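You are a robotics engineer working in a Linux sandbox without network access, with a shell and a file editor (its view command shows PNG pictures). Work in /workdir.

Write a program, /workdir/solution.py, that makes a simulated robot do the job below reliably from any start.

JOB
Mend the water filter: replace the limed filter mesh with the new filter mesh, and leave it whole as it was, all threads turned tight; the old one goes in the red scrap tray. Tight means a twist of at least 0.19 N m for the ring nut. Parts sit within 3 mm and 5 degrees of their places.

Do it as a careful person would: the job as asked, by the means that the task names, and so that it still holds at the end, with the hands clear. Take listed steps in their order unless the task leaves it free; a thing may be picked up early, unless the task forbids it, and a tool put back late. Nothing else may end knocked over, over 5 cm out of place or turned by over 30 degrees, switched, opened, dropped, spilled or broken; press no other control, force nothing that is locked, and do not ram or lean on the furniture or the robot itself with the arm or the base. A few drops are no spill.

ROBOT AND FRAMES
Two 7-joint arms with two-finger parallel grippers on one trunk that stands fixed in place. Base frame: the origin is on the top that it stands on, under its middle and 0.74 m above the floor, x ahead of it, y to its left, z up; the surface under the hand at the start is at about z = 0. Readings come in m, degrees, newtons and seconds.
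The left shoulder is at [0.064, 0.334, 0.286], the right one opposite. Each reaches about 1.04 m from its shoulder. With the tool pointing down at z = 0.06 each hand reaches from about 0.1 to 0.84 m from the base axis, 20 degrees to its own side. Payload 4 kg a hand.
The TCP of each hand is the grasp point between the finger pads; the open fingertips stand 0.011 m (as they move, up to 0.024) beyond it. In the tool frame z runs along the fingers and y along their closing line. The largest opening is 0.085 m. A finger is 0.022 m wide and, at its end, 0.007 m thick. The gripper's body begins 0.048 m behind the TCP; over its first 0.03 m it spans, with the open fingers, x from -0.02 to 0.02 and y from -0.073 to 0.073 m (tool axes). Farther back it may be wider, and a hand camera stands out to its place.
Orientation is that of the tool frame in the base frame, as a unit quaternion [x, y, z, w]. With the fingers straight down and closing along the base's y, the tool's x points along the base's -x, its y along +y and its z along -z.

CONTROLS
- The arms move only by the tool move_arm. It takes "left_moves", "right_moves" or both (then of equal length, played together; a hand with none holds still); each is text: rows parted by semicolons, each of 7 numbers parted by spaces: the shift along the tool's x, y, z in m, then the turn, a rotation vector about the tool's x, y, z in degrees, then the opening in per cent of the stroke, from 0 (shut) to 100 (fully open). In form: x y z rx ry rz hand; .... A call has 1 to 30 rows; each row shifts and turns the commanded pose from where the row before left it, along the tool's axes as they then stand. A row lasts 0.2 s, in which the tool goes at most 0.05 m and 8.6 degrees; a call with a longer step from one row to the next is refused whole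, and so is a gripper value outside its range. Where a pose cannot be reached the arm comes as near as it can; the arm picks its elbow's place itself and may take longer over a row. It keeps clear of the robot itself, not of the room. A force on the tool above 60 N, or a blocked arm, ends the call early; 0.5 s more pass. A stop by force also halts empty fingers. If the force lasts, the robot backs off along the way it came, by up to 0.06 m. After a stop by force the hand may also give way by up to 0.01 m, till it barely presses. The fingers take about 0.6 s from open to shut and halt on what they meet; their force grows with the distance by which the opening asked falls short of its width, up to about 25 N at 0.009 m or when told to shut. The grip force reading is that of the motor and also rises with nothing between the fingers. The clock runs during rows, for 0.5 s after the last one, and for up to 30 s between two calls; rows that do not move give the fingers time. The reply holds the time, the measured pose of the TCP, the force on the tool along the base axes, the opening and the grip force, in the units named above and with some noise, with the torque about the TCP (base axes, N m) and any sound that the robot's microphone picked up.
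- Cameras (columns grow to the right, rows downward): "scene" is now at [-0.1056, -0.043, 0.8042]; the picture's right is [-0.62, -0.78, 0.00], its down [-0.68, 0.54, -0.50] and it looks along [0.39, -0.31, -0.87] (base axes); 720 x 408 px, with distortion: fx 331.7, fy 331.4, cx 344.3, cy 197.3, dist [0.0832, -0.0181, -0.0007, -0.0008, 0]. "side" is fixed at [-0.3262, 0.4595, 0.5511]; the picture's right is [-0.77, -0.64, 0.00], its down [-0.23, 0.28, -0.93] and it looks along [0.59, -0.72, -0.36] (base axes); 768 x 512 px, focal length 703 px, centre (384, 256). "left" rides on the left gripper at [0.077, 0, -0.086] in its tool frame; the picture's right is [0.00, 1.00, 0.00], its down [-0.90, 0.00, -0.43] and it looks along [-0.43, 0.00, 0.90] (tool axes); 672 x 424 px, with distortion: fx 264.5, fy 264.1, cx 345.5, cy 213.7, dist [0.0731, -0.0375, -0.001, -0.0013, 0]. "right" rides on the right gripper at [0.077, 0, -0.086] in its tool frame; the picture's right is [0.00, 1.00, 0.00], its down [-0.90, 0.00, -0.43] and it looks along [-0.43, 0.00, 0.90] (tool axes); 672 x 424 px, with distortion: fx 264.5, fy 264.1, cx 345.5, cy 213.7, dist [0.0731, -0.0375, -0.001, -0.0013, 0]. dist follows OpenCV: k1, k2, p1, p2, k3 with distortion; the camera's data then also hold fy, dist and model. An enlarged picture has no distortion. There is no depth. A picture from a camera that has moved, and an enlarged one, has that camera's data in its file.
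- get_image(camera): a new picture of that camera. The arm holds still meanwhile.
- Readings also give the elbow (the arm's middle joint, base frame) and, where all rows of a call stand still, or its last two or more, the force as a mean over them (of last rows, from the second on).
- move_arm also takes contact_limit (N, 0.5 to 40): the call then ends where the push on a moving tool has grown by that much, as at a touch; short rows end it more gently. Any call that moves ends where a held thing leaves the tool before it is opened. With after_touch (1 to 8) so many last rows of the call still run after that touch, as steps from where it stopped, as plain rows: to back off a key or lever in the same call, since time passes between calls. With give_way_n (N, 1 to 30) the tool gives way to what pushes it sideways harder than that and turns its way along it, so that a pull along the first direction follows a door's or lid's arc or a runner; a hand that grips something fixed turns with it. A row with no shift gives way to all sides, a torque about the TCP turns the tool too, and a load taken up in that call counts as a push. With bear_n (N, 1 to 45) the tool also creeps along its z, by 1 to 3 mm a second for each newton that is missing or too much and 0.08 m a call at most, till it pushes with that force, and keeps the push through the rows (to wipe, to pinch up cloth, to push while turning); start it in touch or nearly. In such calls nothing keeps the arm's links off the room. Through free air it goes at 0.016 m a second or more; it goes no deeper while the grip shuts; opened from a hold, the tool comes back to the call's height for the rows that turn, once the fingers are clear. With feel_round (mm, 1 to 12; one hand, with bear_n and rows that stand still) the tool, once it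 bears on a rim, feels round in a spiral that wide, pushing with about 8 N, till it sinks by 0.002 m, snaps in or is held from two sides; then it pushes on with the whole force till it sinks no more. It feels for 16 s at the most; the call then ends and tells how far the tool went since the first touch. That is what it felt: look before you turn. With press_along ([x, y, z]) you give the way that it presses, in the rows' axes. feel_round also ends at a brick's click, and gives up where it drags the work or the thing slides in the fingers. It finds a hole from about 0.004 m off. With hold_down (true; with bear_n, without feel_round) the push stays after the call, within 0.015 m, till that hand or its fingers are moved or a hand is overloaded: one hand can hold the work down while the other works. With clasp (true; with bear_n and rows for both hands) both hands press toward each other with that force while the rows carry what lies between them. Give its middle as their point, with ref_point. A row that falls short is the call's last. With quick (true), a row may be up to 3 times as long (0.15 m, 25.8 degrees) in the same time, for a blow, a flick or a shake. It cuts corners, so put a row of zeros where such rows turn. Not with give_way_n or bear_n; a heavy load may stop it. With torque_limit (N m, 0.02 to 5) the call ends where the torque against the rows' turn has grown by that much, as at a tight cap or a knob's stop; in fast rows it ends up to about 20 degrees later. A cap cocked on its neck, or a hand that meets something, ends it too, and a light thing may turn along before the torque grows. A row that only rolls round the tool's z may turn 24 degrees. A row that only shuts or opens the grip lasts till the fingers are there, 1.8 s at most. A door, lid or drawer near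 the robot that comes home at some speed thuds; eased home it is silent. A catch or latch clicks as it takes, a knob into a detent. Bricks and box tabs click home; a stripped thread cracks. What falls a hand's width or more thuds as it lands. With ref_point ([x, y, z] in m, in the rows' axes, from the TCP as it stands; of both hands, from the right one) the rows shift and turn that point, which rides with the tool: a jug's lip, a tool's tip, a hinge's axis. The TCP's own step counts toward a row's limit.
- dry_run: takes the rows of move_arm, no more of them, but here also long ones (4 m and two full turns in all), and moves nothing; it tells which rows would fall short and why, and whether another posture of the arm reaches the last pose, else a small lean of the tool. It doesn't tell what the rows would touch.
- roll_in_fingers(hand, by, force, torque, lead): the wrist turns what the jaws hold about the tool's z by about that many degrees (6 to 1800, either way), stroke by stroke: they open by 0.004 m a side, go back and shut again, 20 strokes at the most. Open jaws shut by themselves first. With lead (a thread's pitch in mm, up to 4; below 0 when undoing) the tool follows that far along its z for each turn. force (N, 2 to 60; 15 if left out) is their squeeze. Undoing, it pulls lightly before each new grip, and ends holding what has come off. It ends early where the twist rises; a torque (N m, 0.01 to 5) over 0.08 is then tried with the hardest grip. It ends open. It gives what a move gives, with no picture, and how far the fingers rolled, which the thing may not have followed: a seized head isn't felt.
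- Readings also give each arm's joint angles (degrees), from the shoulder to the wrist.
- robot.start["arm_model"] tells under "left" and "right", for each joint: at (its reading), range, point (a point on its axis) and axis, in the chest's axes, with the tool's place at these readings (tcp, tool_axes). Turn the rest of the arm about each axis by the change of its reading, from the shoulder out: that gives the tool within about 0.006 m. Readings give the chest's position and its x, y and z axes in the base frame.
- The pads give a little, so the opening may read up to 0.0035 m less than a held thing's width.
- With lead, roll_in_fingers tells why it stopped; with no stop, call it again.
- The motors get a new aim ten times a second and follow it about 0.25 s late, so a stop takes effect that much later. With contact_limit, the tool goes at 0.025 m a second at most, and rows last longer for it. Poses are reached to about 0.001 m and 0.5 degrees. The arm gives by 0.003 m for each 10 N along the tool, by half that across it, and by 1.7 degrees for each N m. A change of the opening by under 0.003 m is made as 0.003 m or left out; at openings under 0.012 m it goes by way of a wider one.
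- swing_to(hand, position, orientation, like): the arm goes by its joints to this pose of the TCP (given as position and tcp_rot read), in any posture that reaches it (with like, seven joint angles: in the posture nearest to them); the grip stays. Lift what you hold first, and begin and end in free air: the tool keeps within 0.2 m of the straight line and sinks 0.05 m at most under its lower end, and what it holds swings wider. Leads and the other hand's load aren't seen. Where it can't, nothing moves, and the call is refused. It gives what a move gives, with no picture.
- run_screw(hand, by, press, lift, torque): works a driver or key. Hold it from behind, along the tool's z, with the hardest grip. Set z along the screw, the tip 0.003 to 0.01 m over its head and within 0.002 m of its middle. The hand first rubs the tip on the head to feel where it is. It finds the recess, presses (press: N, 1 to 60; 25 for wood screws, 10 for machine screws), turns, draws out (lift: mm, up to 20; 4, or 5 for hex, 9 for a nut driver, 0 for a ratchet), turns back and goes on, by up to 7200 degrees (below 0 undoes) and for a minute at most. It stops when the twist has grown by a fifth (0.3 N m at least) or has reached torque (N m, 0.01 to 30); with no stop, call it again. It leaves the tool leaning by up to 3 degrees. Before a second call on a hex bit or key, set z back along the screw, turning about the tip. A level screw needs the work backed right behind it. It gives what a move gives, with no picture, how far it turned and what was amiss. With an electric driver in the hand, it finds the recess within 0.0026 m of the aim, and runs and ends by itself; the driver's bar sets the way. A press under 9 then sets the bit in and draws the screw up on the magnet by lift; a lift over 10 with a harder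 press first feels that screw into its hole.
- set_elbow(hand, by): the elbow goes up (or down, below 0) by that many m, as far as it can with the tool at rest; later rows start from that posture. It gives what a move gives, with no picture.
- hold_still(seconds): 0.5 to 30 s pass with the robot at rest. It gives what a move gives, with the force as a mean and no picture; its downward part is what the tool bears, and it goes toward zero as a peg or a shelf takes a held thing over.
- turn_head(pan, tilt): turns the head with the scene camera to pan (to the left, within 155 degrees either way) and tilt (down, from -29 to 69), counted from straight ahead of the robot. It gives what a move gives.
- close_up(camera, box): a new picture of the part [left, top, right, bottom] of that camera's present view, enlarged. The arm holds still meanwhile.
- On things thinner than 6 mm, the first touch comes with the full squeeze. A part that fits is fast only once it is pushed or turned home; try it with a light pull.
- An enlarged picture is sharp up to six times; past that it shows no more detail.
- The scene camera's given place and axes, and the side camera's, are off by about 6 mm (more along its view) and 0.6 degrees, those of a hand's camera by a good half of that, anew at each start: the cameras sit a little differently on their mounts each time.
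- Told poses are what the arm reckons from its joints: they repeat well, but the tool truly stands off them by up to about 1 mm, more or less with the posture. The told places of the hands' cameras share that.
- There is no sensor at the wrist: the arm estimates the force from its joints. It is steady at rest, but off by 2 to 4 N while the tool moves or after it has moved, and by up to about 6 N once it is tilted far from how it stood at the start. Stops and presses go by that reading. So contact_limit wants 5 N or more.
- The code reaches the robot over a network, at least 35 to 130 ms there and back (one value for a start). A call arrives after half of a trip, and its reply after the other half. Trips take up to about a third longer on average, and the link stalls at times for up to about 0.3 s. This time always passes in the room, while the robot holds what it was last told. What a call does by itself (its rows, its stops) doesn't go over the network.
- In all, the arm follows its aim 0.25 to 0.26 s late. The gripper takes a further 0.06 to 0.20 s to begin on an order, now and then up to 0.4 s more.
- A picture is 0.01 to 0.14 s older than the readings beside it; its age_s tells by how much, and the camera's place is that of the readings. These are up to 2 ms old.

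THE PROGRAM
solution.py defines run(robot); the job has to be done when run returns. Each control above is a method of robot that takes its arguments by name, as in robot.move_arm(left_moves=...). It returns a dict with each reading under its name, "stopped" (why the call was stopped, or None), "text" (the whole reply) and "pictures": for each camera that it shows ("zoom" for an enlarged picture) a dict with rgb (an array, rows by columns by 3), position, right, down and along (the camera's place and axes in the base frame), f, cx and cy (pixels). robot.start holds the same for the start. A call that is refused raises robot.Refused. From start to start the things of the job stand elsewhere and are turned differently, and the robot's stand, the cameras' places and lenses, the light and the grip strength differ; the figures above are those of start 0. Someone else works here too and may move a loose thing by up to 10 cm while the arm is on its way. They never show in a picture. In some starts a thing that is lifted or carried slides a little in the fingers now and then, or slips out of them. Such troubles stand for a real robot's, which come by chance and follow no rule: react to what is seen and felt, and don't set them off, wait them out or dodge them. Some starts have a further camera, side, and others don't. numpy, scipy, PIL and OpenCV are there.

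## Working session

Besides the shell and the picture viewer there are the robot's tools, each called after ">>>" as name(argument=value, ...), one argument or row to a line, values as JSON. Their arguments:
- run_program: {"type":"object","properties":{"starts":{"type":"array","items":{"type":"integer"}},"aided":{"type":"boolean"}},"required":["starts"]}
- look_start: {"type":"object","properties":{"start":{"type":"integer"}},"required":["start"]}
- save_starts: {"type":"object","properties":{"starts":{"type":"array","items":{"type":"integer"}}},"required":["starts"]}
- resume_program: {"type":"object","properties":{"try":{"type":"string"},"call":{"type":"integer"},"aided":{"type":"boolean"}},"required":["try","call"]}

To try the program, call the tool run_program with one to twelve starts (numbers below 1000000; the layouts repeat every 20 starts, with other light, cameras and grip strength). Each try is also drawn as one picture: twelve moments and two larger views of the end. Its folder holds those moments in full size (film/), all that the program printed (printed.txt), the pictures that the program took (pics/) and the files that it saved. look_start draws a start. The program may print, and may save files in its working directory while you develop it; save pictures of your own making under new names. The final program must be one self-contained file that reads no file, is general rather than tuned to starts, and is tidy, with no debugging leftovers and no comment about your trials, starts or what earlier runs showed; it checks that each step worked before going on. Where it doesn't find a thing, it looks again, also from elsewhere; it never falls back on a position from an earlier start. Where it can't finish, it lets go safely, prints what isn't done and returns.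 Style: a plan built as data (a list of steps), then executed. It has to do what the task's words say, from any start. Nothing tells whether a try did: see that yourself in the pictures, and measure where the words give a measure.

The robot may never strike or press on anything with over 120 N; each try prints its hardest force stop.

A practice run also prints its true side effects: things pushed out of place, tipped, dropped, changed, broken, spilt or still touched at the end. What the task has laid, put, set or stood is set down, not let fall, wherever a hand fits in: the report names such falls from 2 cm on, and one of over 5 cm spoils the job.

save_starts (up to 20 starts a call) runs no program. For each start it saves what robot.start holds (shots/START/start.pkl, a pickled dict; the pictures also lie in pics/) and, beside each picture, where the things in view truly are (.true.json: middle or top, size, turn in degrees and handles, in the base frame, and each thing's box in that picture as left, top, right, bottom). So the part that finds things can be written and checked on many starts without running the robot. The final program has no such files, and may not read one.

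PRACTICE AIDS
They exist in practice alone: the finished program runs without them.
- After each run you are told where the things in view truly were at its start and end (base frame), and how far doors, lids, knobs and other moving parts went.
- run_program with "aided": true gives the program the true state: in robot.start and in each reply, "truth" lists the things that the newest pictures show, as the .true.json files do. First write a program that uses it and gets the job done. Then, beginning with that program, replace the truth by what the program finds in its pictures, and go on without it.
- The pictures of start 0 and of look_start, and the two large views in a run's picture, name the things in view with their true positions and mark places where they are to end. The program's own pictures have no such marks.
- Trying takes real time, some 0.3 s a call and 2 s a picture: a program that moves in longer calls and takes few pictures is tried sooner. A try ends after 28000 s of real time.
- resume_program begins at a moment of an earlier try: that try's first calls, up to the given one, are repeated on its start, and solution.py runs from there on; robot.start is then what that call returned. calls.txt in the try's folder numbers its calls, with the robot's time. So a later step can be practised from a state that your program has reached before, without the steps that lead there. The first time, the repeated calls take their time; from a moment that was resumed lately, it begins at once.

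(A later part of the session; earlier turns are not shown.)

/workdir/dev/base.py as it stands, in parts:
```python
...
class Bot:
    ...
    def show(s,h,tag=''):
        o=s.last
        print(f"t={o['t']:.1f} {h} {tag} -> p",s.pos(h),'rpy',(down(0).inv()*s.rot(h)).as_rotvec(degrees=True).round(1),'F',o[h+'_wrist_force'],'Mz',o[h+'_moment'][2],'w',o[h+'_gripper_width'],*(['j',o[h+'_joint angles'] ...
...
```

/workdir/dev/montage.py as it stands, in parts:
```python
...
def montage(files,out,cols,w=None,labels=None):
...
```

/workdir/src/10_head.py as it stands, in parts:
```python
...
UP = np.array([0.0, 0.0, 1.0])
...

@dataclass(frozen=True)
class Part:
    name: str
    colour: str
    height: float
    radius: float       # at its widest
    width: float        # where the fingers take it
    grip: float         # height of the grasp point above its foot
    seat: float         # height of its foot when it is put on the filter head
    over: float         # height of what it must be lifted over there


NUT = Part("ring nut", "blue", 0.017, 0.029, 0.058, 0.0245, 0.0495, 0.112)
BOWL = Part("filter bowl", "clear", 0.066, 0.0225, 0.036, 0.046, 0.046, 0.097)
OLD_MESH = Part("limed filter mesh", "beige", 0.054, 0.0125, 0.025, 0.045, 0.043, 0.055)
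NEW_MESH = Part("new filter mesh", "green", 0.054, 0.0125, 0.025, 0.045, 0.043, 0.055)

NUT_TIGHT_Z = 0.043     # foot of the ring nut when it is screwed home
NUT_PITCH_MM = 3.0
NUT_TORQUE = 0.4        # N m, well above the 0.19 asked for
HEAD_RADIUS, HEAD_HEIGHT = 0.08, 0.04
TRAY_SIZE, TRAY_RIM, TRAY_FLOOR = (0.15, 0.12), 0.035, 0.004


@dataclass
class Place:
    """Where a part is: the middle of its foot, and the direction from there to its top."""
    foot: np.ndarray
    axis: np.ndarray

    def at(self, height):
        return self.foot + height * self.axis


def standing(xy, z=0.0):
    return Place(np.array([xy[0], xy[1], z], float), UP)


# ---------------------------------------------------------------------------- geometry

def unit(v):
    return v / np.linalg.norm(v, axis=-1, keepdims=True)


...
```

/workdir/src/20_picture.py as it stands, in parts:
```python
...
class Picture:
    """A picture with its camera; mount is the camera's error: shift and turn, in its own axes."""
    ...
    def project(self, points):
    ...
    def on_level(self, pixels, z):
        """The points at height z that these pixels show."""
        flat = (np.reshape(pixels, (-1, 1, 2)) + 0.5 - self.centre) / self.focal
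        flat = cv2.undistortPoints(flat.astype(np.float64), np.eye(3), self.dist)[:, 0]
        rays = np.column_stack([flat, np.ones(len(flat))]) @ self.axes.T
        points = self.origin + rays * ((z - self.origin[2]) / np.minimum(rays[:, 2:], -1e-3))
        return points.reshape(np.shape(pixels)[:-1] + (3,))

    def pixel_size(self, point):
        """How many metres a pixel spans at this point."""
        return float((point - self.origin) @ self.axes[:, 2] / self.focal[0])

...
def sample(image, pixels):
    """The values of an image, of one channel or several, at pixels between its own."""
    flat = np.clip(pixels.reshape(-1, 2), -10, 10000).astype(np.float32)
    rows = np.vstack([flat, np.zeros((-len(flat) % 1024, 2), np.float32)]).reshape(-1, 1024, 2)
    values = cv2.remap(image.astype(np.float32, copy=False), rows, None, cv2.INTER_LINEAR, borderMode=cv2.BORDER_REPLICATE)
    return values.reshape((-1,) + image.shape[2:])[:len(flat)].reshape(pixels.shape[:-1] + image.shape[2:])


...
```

View /workdir/view/a.png

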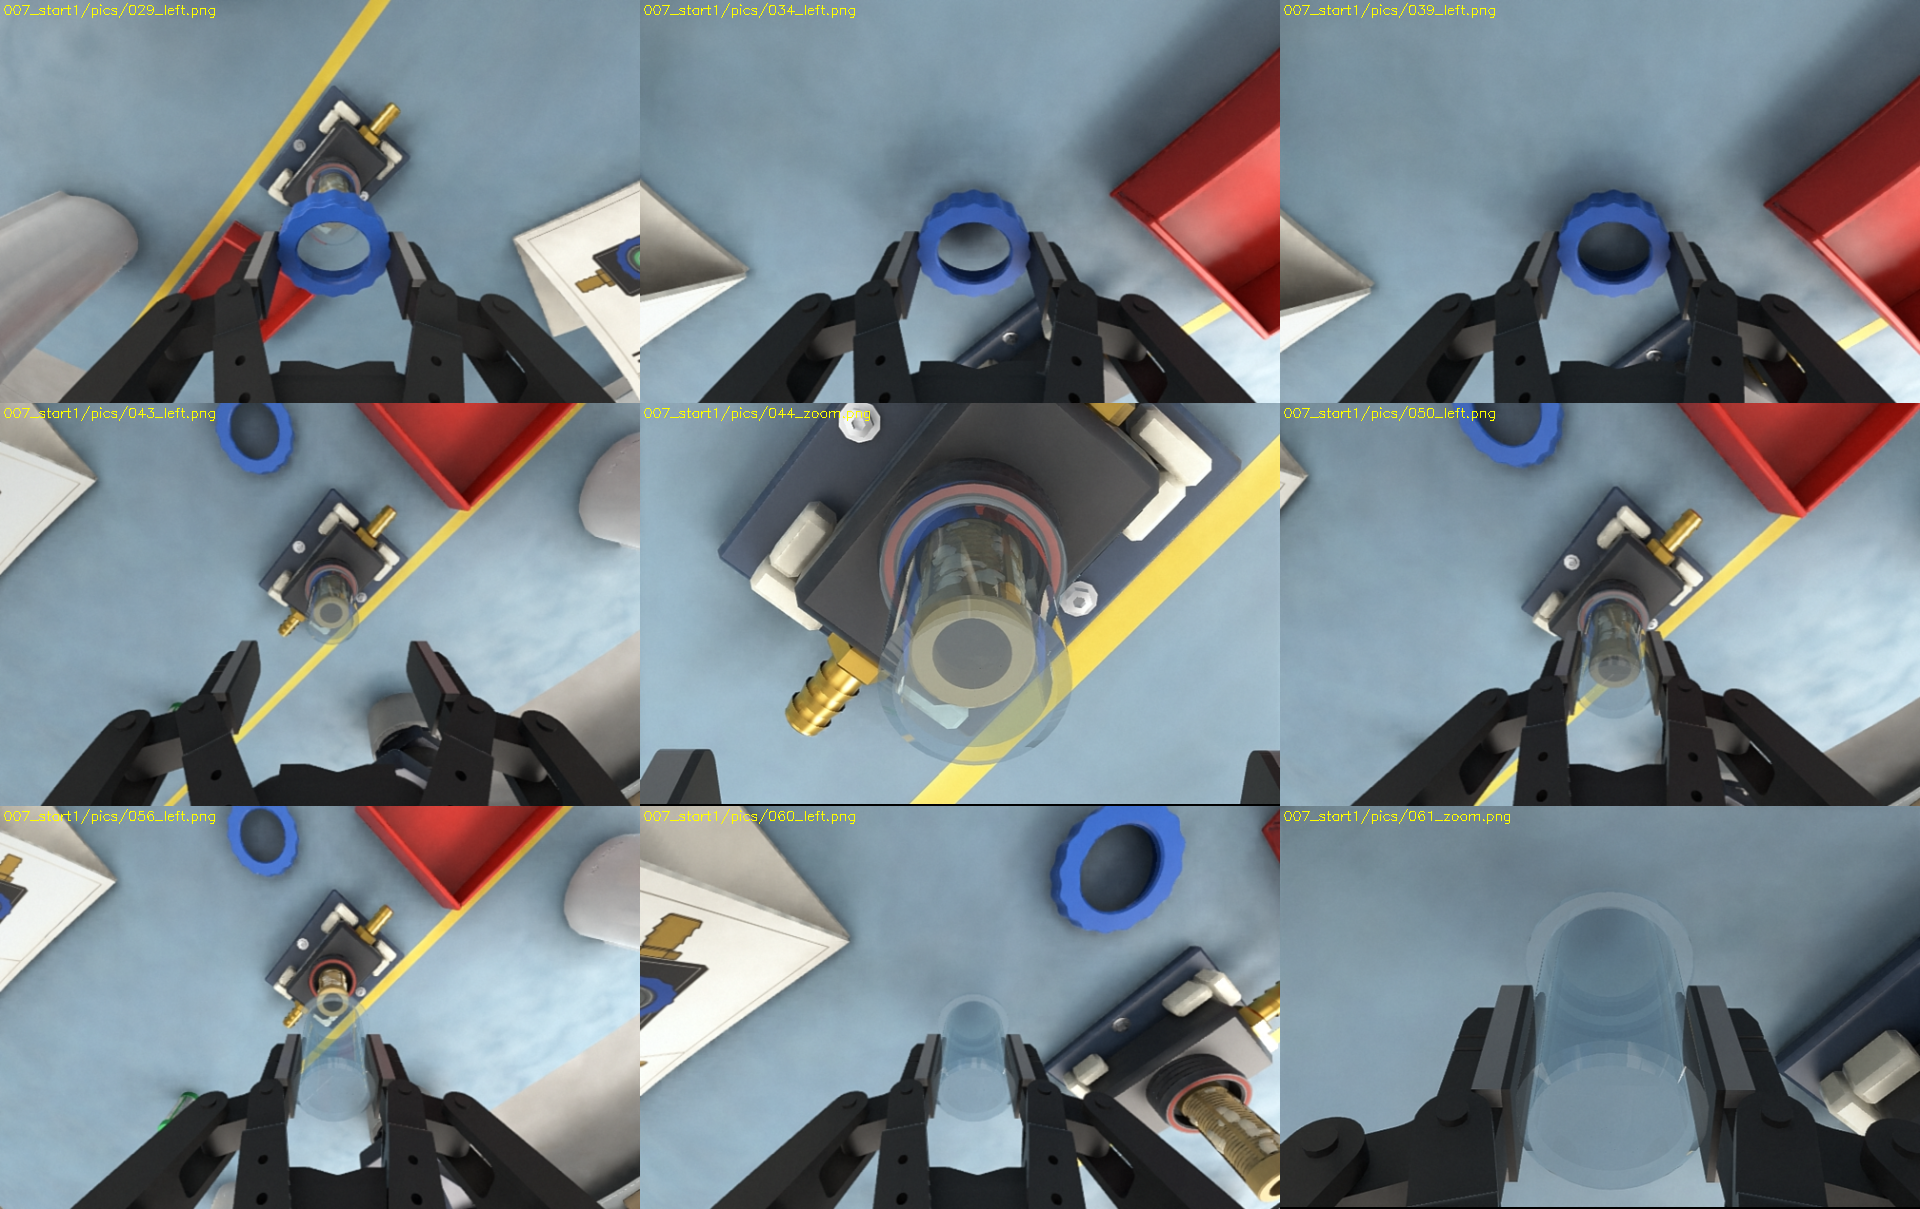

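View /workdir/view/b.png

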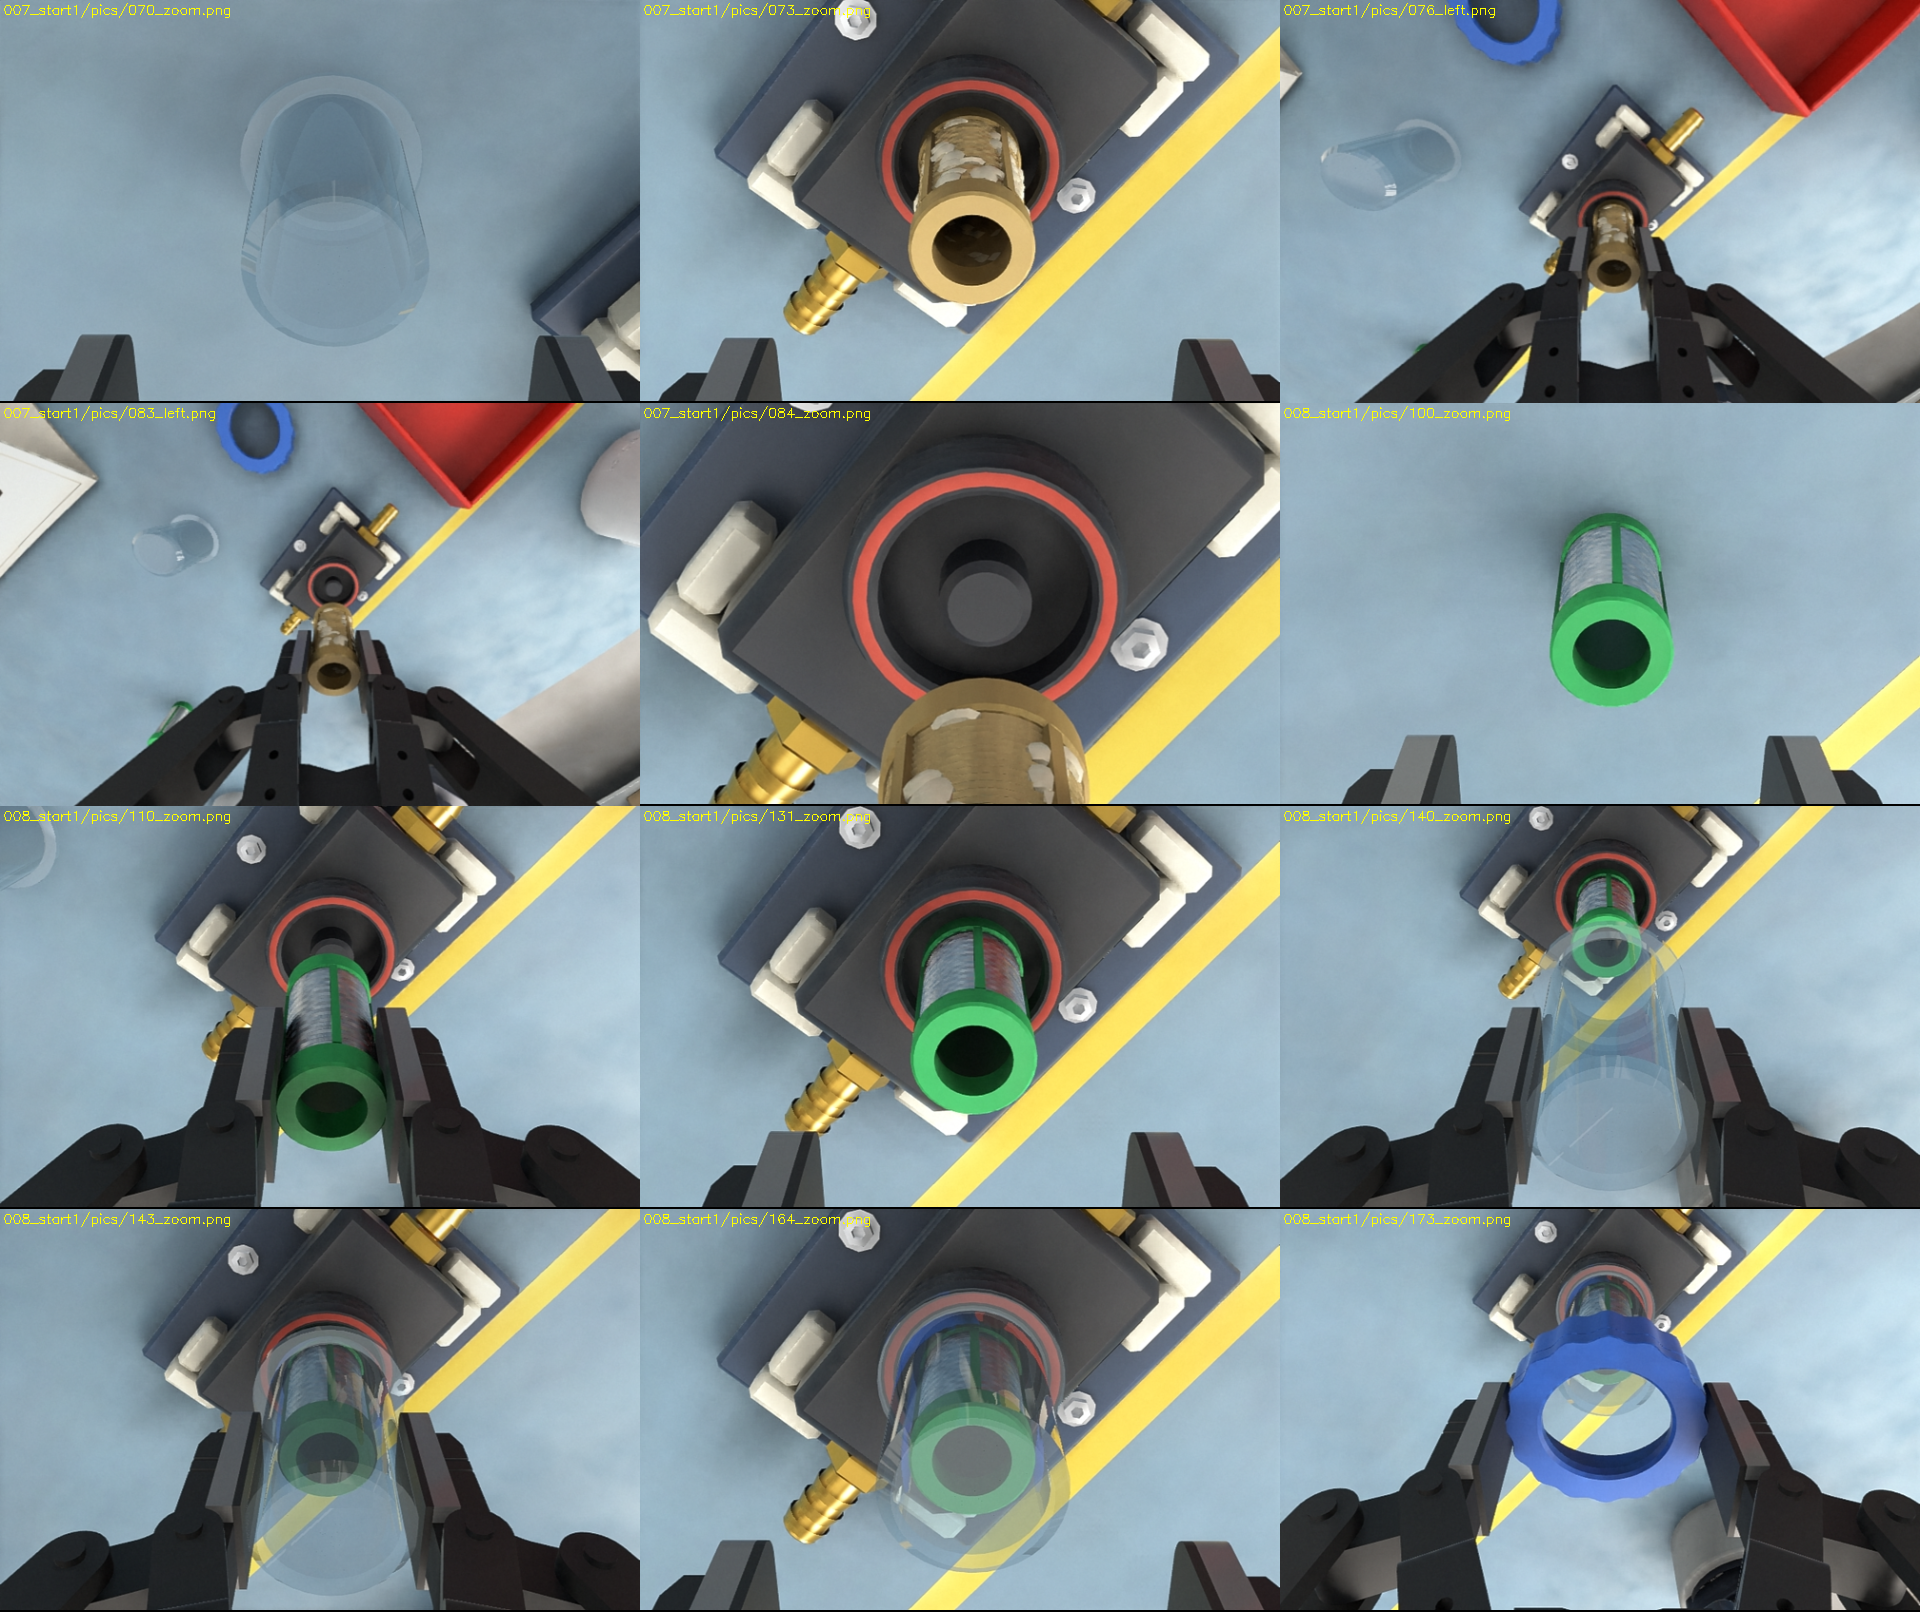

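```bash
cd /workdir && python3 - <<'E'
import json,glob,pickle,numpy as np
for s in range(20):
    T={}
    for f in glob.glob(f'shots/{s}/pics/*.true.json'):
        for t in json.load(open(f))['things']: T[t['name']]=t
    d=pickle.load(open(f'shots/{s}/start.pkl','rb'))
    g=lambda n:T[n]['centre'][:2] if n in T else None
    print(s,'F',g('ring nut'),T['ring nut']['foot_top_z'],'M',g('new filter mesh'),'T',g('scrap tray'),'L',g('leaflet'),T['leaflet']['yaw'] if 'leaflet' in T else '', np.round(d['left_position'],2),np.round(d['right_position'],2),'side' in d['pictures'])
E
grep -n "roll_in" -A3 runs/007_start1/calls.txt | cut -c1-300 | head; grep -n -i "roll" runs/007_start1/printed.txt runs/008_start1/printed.txt runs/006_start1/printed.txt | cut -c1-700 | head
```

```text
0 F [0.215, -0.2] [0.043, 0.06] M [0.35, -0.174] T [0.23, -0.39] L [0.501, 0.066] -84.0 [ 0.46 -0.04  0.37] [ 0.46 -0.59  0.29] True
1 F [0.215, -0.1] [0.043, 0.06] M [0.243, 0.177] T [0.23, -0.29] L [0.576, 0.14] -108.0 [ 0.54 -0.02  0.29] [ 0.52 -0.42  0.31] True
2 F [0.215, -0.2] [0.043, 0.06] M [0.292, 0.05] T [0.23, -0.39] L [0.598, 0.04] -95.0 [ 0.46 -0.02  0.36] [ 0.41 -0.45  0.28] True
3 F [0.215, -0.15] [0.043, 0.06] M [0.304, 0.323] T [0.23, -0.34] L [0.626, 0.132] -94.0 [ 0.46 -0.03  0.36] [ 0.4  -0.45  0.31] True
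4 F [0.165, -0.2] [0.043, 0.06] M [0.095, -0.095] T [0.18, -0.39] L [0.51, 0.026] -101.0 [ 0.46 -0.02  0.36] [ 0.5  -0.34  0.24] True
5 F [0.215, -0.1] [0.043, 0.06] M [0.195, 0.149] T [0.23, -0.29] L [0.47, 0.112] -86.0 [ 0.46 -0.02  0.36] [ 0.42 -0.4   0.3 ] True
6 F [0.215, -0.25] [0.043, 0.06] M [0.272, 0.135] T [0.23, -0.44] L [0.559, 0.091] -102.0 [ 0.46 -0.05  0.36] [ 0.45 -0.49  0.3 ] True
7 F [0.215, -0.15] [0.043, 0.06] M [0.111, -0.073] T [0.23, -0.34] L [0.647, 0.124] -81.0 [ 0.45 -0.09  0.31] [ 0.41 -0.58  0.33] True
8 F [0.165, -0.1] [0.043, 0.06] M [0.056, 0.108] T [0.18, -0.29] L [0.477, 0.083] -72.0 [ 0.54 -0.05  0.28] [ 0.5  -0.34  0.24] True
9 F [0.215, -0.2] [0.043, 0.06] M [0.262, 0.029] T [0.23, -0.39] L [0.637, 0.1] -104.0 [ 0.54 -0.03  0.29] [ 0.42 -0.45  0.33] True
10 F [0.35, 0.085] [0.043, 0.06] M [0.881, 0.177] T [0.16, 0.07] L [0.595, -0.253] -164.0 [0.36 0.29 0.36] [ 0.37 -0.09  0.34] True
11 F [0.215, -0.2] [0.043, 0.06] M [0.151, 0.099] T [0.23, -0.39] L [0.598, -0.012] -105.0 [ 0.46 -0.07  0.36] [ 0.4  -0.53  0.35] True
12 F [0.165, -0.1] [0.043, 0.06] M [0.166, 0.184] T [0.18, -0.29] L [0.429, 0.118] -71.0 [0.54 0.01 0.29] [ 0.5  -0.34  0.24] True
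13 F [0.215, -0.1] [0.043, 0.06] M [0.086, 0.085] T [0.23, -0.29] L [0.614, 0.087] -97.0 [0.54 0.01 0.3 ] [ 0.46 -0.55  0.27] True
14 F [0.215, -0.05] [0.043, 0.06] M [0.15, 0.066] T [0.23, -0.24] L [0.499, 0.198] -86.0 [0.46 0.02 0.36] [ 0.46 -0.42  0.27] True
15 F [0.165, -0.2] [0.043, 0.06] M [0.188, 0.024] T [0.18, -0.39] L [0.467, 0.115] -74.0 [ 0.46 -0.02  0.36] [ 0.5  -0.34  0.24] True
16 F [0.165, -0.1] [0.043, 0.06] M [0.225, 0.023] T [0.18, -0.29] L [0.479, 0.066] -75.0 [ 0.46 -0.06  0.36] [ 0.5  -0.34  0.24] True
17 F [0.215, -0.05] [0.043, 0.06] M [0.308, 0.248] T [0.23, -0.24] L [0.658, 0.209] -96.0 [0.45 0.11 0.33] [ 0.49 -0.25  0.32] True
18 F [0.215, -0.05] [0.043, 0.06] M [0.061, 0.242] T [0.23, -0.24] L [0.502, 0.194] -98.0 [0.44 0.14 0.33] [ 0.5  -0.38  0.27] True
19 F [0.215, -0.15] [0.043, 0.06] M [0.063, 0.236] T [0.23, -0.34] L [0.534, 0.1] -76.0 [ 0.46 -0.02  0.36] [ 0.43 -0.54  0.34] True
12:12 48.6 s roll_in_fingers
13-13 48.6 s get_image
14-14 48.7 s close_up
15-15 48.8 s get_image
16:16 77.0 s roll_in_fingers
17-17 77.1 s get_image
18-18 77.2 s close_up
19-19 77.3 s get_image
20:20 97.0 s roll_in_fingers
21-21 100.6 s move_arm
runs/008_start1/printed.txt:53:['fingers rolled: 706.0', 'strokes: 6', 'stopped: the twist at the wrist rose to the torque asked for']
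```

```bash
cd /workdir && cat runs/007_start1/pics/043_left.json | tr -d ' \n'; echo; cat runs/007_start1/pics/044_zoom.json | tr -d ' \n'; echo; cat runs/007_start1/pics/070_zoom.json | tr -d ' \n'; echo; ls runs/00[2-6]*/pics runs/009*/pics | tr '\n' ' '; cat dev/montage.py
```

```text
{"position":[0.2631,-0.1585,0.2463],"right":[-0.7664,-0.6424,-0.0016],"down":[-0.5823,0.6937,0.424],"along":[-0.2713,0.3259,-0.9057],"f":264.5,"cx":345.5,"cy":213.7,"fy":264.1,"dist":[0.0731,-0.0375,-0.001,-0.0013,0],"model":"radial","age_s":0.035}
{"position":[0.2632,-0.1584,0.246],"right":[-0.7662,-0.6425,-0.0017],"down":[-0.5821,0.6933,0.4248],"along":[-0.2718,0.3264,-0.9053],"f":932.9,"cx":340.5,"cy":237.8,"age_s":0.039}
{"position":[0.3847,-0.0985,0.2068],"right":[-0.7666,-0.6422,-0.0002],"down":[-0.5802,0.6925,0.4287],"along":[-0.2751,0.3288,-0.9035],"f":933.7,"cx":333.7,"cy":244.9,"age_s":0.037}
runs/002_start1/pics: 000_left.json 000_left.png 000_right.json 000_right.png 000_scene.json 000_scene.png 000_side.json 000_side.png 001_side.json 001_side.png 002_zoom.json 002_zoom.png 003_side.json 003_side.png 004_zoom.json 004_zoom.png 005_scene.json 005_scene.png 006_zoom.json 006_zoom.png 007_scene.json 007_scene.png  runs/003_start1/pics: 000_left.json 000_left.png 000_right.json 000_right.png 000_scene.json 000_scene.png 000_side.json 000_side.png 001_side.json 001_side.png 002_zoom.json 002_zoom.png 003_side.json 003_side.png 004_zoom.json 004_zoom.png 005_scene.json 005_scene.png 006_zoom.json 006_zoom.png 009_right.json 009_right.png 010_zoom.json 010_zoom.png 013_right.json 013_right.png 014_zoom.json 014_zoom.png 017_right.json 017_right.png 018_zoom.json 018_zoom.png 019_side.json 019_side.png 020_zoom.json 020_zoom.png 022_side.json 022_side.png 023_zoom.json 023_zoom.png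  runs/004_start1/pics: 000_left.json 000_left.png 000_right.json 000_right.png 000_scene.json 000_scene.png 000_side.json 000_side.png 011_side.json 011_side.png 012_zoom.json 012_zoom.png 013_left.json 013_left.png 016_side.json 016_side.png 017_zoom.json 017_zoom.png 018_left.json 018_left.png 021_side.json 021_side.png 022_zoom.json 022_zoom.png 023_left.json 023_left.png  runs/005_start1/pics: 024_left.json 024_left.png 027_side.json 027_side.png 028_zoom.json 028_zoom.png 029_left.json 029_left.png 032_side.json 032_side.png 033_zoom.json 033_zoom.png 034_left.json 034_left.png 039_left.json 039_left.png 041_side.json 041_side.png 042_zoom.json 042_zoom.png 043_left.json 043_left.png 046_side.json 046_side.png 047_zoom.json 047_zoom.png 048_left.json 048_left.png 049_left.json 049_left.png 050_zoom.json 050_zoom.png 051_side.json 051_side.png 052_zoom.json 052_zoom.png  runs/006_start1/pics: 039_left.json 039_left.png 042_side.json 042_side.png 043_zoom.json 043_zoom.png 044_left.json 044_left.png 046_side.json 046_side.png 047_zoom.json 047_zoom.png 048_left.json 048_left.png 049_left.json 049_left.png 050_zoom.json 050_zoom.png 051_side.json 051_side.png 052_zoom.json 052_zoom.png 056_side.json 056_side.png 057_zoom.json 057_zoom.png 058_left.json 058_left.png 060_side.json 060_side.png 061_zoom.json 061_zoom.png 062_left.json 062_left.png 065_left.json 065_left.png 068_left.json 068_left.png 069_zoom.json 069_zoom.png 072_left.json 072_left.png 081_left.json 081_left.png 082_zoom.json 082_zoom.png 083_side.json 083_side.png 084_zoom.json 084_zoom.png 085_scene.json 085_scene.png 086_zoom.json 086_zoom.png  runs/009_start1/pics: 111_zoom.json 111_zoom.png import sys,cv2,numpy as np
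def montage(files,out,cols,w=None,labels=None):
    ims=[cv2.imread(f) if isinstance(f,str) else f for f in files]
    if w: ims=[cv2.resize(i,(w,int(i.shape[0]*w/i.shape[1])),interpolation=cv2.INTER_AREA if w<i.shape[1] else cv2.INTER_CUBIC) for i in ims]
    H=max(i.shape[0] for i in ims);W=max(i.shape[1] for i in ims)
    rows=(len(ims)+cols-1)//cols
    M=np.zeros((rows*H,cols*W,3),np.uint8)
    for k,i in enumerate(ims):
        r,c=divmod(k,cols);M[r*H:r*H+i.shape[0],c*W:c*W+i.shape[1]]=i
        lab=labels[k] if labels else (files[k][-28:] if isinstance(files[k],str) else str(k))
        cv2.putText(M,lab,(c*W+3,r*H+14),0,0.45,(0,255,255),1)
    cv2.imwrite(out,M)
if __name__=='__main__':
    montage(sys.argv[4:],sys.argv[1],int(sys.argv[2]),int(sys.argv[3]) or None)
```

```bash
cd /workdir && cat > src/25_outline.py <<'E'


# ---------------------------------------------------------------------------- outlines of round parts

class Sight:
    """A picture made ready for laying the outline of a part on it."""

    def __init__(self, picture, shape):
        self.picture, self.shape = picture, shape
        logs = picture.logs(1.0)
        gy, gx = np.gradient(logs, axis=(0, 1))
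        # An edge's direction is kept as twice its angle, so that it is the same from either side.
        turn = ((gx + 1j * gy) ** 2).sum(axis=-1)
        strength = np.sqrt(np.abs(turn)).astype(np.float32)
        across = np.dstack([np.cos(np.angle(turn) / 2), np.sin(np.angle(turn) / 2)])
        grid = np.dstack(np.meshgrid(*map(np.arange, picture.size)))
        crest = (strength >= sample(strength, grid + across)) & (strength >= sample(strength, grid - across))
        turn *= crest / (np.abs(turn) + (3.0 * np.median(strength)) ** 2 + 1e-9)
        self.edges = np.dstack([turn.real, turn.imag]).astype(np.float32)
        self.paint = np.clip(2.0 * hue(logs, shape.colour) - 0.4, 0.0, 1.0) if shape.paint else None
        self.blurred = {}

    def trace(self, feet, axes, rings, walls=()):
        """Pixels along rings and walls of parts at many places, their directions, and which of them show."""
        view = self.picture.origin - feet
        above = np.sum(view * axes, -1, keepdims=True)
        aside = np.linalg.norm(view - above * axes, axis=-1, keepdims=True) + 1e-9
        front = (view - above * axes) / aside
        radius, height, end, outer = np.repeat(np.array(rings, float), RING_POINTS, axis=0).T
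        angle = np.tile(np.arange(0.5, RING_POINTS) * 2 * np.pi / RING_POINTS, (len(feet), len(rings)))
        shows = (end * (above - height) > 0) | (outer * (aside * np.cos(angle) - radius) > 0) | (self.shape.colour == "clear")
        for wall_radius, low, high in walls:
            heights = np.repeat(np.arange(low + 0.0015, high, 0.003), 2)
            graze = np.arccos(np.minimum(wall_radius / aside, 1.0)) * (-1) ** np.arange(len(heights))
            radius, height = np.append(radius, np.full(len(heights), wall_radius)), np.append(height, heights)
            angle, shows = np.hstack([angle, graze]), np.hstack([shows, graze != 0])
        cos, sin = np.cos(angle)[..., None], np.sin(angle)[..., None]
        front, side, axes = front[:, None], np.cross(axes, front)[:, None], axes[:, None]
        points = feet[:, None] + height[:, None] * axes + radius[:, None] * (cos * front + sin * side)
        onward = cos * side - sin * front
        onward[:, len(rings) * RING_POINTS:] = axes
        pixels = self.picture.project(points)
        return pixels, self.picture.project(points + 1e-4 * onward) - pixels, shows

    def match(self, feet, axes, blur):
        """How well edges and colour bear out a part at each of many places, from 0 to 1."""
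        if blur not in self.blurred:
            self.blurred[blur] = cv2.GaussianBlur(self.edges, (0, 0), blur) * 2.5 * blur
        pixels, onward, shows = self.trace(feet, axes, self.shape.rings, self.shape.walls)
        normal = -(unit(onward + 1e-12) @ [1.0, 1j]) ** 2
        field = sample(self.blurred[blur], pixels)
        agree = np.tanh(field[..., 0] * normal.real + field[..., 1] * normal.imag) / np.tanh(1.0)
        score = np.sum(agree * shows * self.picture.shows(pixels), -1) / np.maximum(shows.sum(-1), 1)
        if self.paint is not None:
            pixels, _, shows = self.trace(feet, axes, self.shape.paint)
            painted = np.sum(sample(self.paint, pixels) * shows * self.picture.shows(pixels), -1) / np.maximum(shows.sum(-1), 1)
            score = np.maximum(score, 0.0) * np.minimum(painted + 0.4, 1.0) * np.minimum(4.0 * painted, 1.0)
        return score

    def fit(self, places, start, spread):
        """Fit the outline; places makes feet and axes of rows of numbers. Give the best row and its match."""
        random = np.random.default_rng(0)
        best, shape = np.array(start, float), np.diag(np.square(spread))
        cell = self.picture.pixel_size(places(best[None])[0][0])
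        widest = np.clip(0.5 * spread[0] / cell, 1.2, 6.0)
        for blur in np.repeat(np.geomspace(widest, 1.2, 3), (6, 5, 9)):
            steps = random.standard_normal((60, len(best))) @ np.linalg.cholesky(shape).T
            steps = np.vstack([steps, -steps])
            good = steps[np.argsort(-self.match(*places(best + steps), blur))[:15]]
            best = best + good.mean(axis=0)
            shape = 0.45 * shape + 0.55 * good.T @ good / len(good)
        return best, float(self.match(*places(best[None]), 1.2)[0])
E
cat > dev/lib.py <<'E'
import sys,glob,pickle,json,re,time,os
sys.path.insert(0,'/workdir/dev')
from montage import montage
for _f in sorted(glob.glob('/workdir/src/*.py')): exec(compile(open(_f).read(),_f,'exec'))
np.set_printoptions(precision=4,suppress=True,linewidth=200)
def load(f):
    d=json.load(open(f[:-4]+'.json'));d={k:(np.array(v) if isinstance(v,list) else v) for k,v in d.items()}
    d['rgb']=cv2.imread(f)[:,:,::-1].copy();return d
def draw(S,foot,axis,im=None,col=(0,0,255)):
    if im is None: im=S.picture.rgb[:,:,::-1].astype(np.uint8).copy()
    px,_,sh=S.trace(np.array([foot],float),np.array([axis],float),S.shape.rings,S.shape.walls)
    for p in px[0][sh[0]]:
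        if np.abs(p).max()<3000: cv2.circle(im,(int(p[0]*16),int(p[1]*16)),16,col,-1,cv2.LINE_AA,4)
    return im
E
python3 - <<'E'
import re
s=open('/workdir/src/10_head.py').read()
old=s[s.index('@dataclass(frozen=True)\nclass Part:'):s.index('NUT_TIGHT_Z =')]
new='''@dataclass(frozen=True)
class Shape:
    """What a camera sees of a round thing.

    A ring is (radius, height, end, outer): it shows whole from beyond its end (1 the top, -1 the
    foot), and an outer one also shows on the side toward the camera. A wall is (radius, from, to).
    """
    colour: str
    rings: tuple
    walls: tuple = ()
    paint: tuple = ()   # rings that lie on faces of its colour


def mesh_shape(colour):
    return Shape(colour,
                 rings=((0.0125, 0.054, 1, 1), (0.008, 0.054, 1, 0), (0.0125, 0.045, 0, 1),
                        (0.0125, 0.0, -1, 1), (0.008, 0.0, -1, 0), (0.0125, 0.009, 0, 1)),
                 walls=((0.0125, 0.0, 0.009), (0.0117, 0.009, 0.045), (0.0125, 0.045, 0.054)),
                 paint=((0.0103, 0.054, 1, 0), (0.0125, 0.0495, 0, 1), (0.0103, 0.0, -1, 0), (0.0125, 0.0045, 0, 1)))


NUT_SHAPE = Shape("blue", rings=((0.028, 0.017, 1, 1), (0.0195, 0.017, 1, 0), (0.028, 0.0, -1, 1)),
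                  paint=((0.0235, 0.017, 1, 0), (0.028, 0.008, 0, 1)))
BOWL_SHAPE = Shape("clear", rings=((0.018, 0.066, 1, 1), (0.0225, 0.009, 0, 1), (0.018, 0.009, 0, 1)),
                   walls=((0.018, 0.009, 0.063),))
SEAL_SHAPE = Shape("red", rings=((0.019, 0.0, 1, 0), (0.021, 0.0, 1, 0)), paint=((0.02, 0.0, 1, 0),))
RING_POINTS = 36


@dataclass(frozen=True)
class Part:
    name: str
    shape: Shape
    height: float
    radius: float       # at its widest
    width: float        # where the fingers take it
    grip: float         # height of the grasp point above its foot
    seat: float         # height of its foot when it is put on the filter head
    over: float         # height of what it must be lifted over there


NUT = Part("ring nut", NUT_SHAPE, 0.017, 0.029, 0.058, 0.0245, 0.0495, 0.112)
BOWL = Part("filter bowl", BOWL_SHAPE, 0.066, 0.0225, 0.036, 0.046, 0.046, 0.097)
OLD_MESH = Part("limed filter mesh", mesh_shape("beige"), 0.054, 0.0125, 0.025, 0.045, 0.043, 0.055)
NEW_MESH = Part("new filter mesh", mesh_shape("green"), 0.054, 0.0125, 0.025, 0.045, 0.043, 0.055)

'''
open('/workdir/src/10_head.py','w').write(s.replace(old,new))
E
cat > dev/t1.py <<'E'
exec(open('dev/lib.py').read())
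def free(p): return p[:,:3],np.tile(UP,(len(p),1))
ims=[]
for f,sh,st in [('007_start1/pics/073_zoom',OLD_MESH.shape,(.215,-.1,.043)),('007_start1/pics/084_zoom',SEAL_SHAPE,(.215,-.1,.052)),('008_start1/pics/100_zoom',NEW_MESH.shape,(.243,.177,0)),('008_start1/pics/131_zoom',NEW_MESH.shape,(.215,-.1,.043)),('007_start1/pics/070_zoom',BOWL_SHAPE,None),('004_start1/pics/013_left',NUT_SHAPE,(.215,-.1,.043))]:
    P=Picture(load('runs/'+f+'.png'));t=time.time();S=Sight(P,sh)
    if st is None: st=P.on_level(np.array([350.,150]),0)
    b,m=S.fit(free,st,[.004,.004,.001]);print(f,b,b-st,m,time.time()-t)
    ims.append(draw(S,b,UP))
    e=np.linalg.norm(S.edges,axis=-1);ims.append(cv2.cvtColor((255-255*e).astype(np.uint8),cv2.COLOR_GRAY2BGR))
montage(ims,'view/a.png',4,480)
E
python3 dev/t1.py
```

```text
007_start1/pics/073_zoom [ 0.2118 -0.099   0.0355] [-0.0032  0.001  -0.0075] 0.66378049550579 0.2724494934082031
007_start1/pics/084_zoom [ 0.2119 -0.1009  0.0476] [-0.0031 -0.0009 -0.0044] 0.6456936915558374 0.11209344863891602
008_start1/pics/100_zoom [ 0.2383  0.1789 -0.0097] [-0.0047  0.0019 -0.0097] 0.7754204421894679 0.26140761375427246
008_start1/pics/131_zoom [ 0.209  -0.0969  0.0315] [-0.006   0.0031 -0.0115] 0.7451562318990513 0.25496935844421387
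007_start1/pics/070_zoom [ 0.3312 -0.0398 -0.0107] [-0.0032  0.0047 -0.0107] 0.6283562087965191 0.12265563011169434
004_start1/pics/013_left [ 0.2174 -0.102   0.0365] [ 0.0024 -0.002  -0.0065] 0.48282660946012645 0.1380918025970459
```

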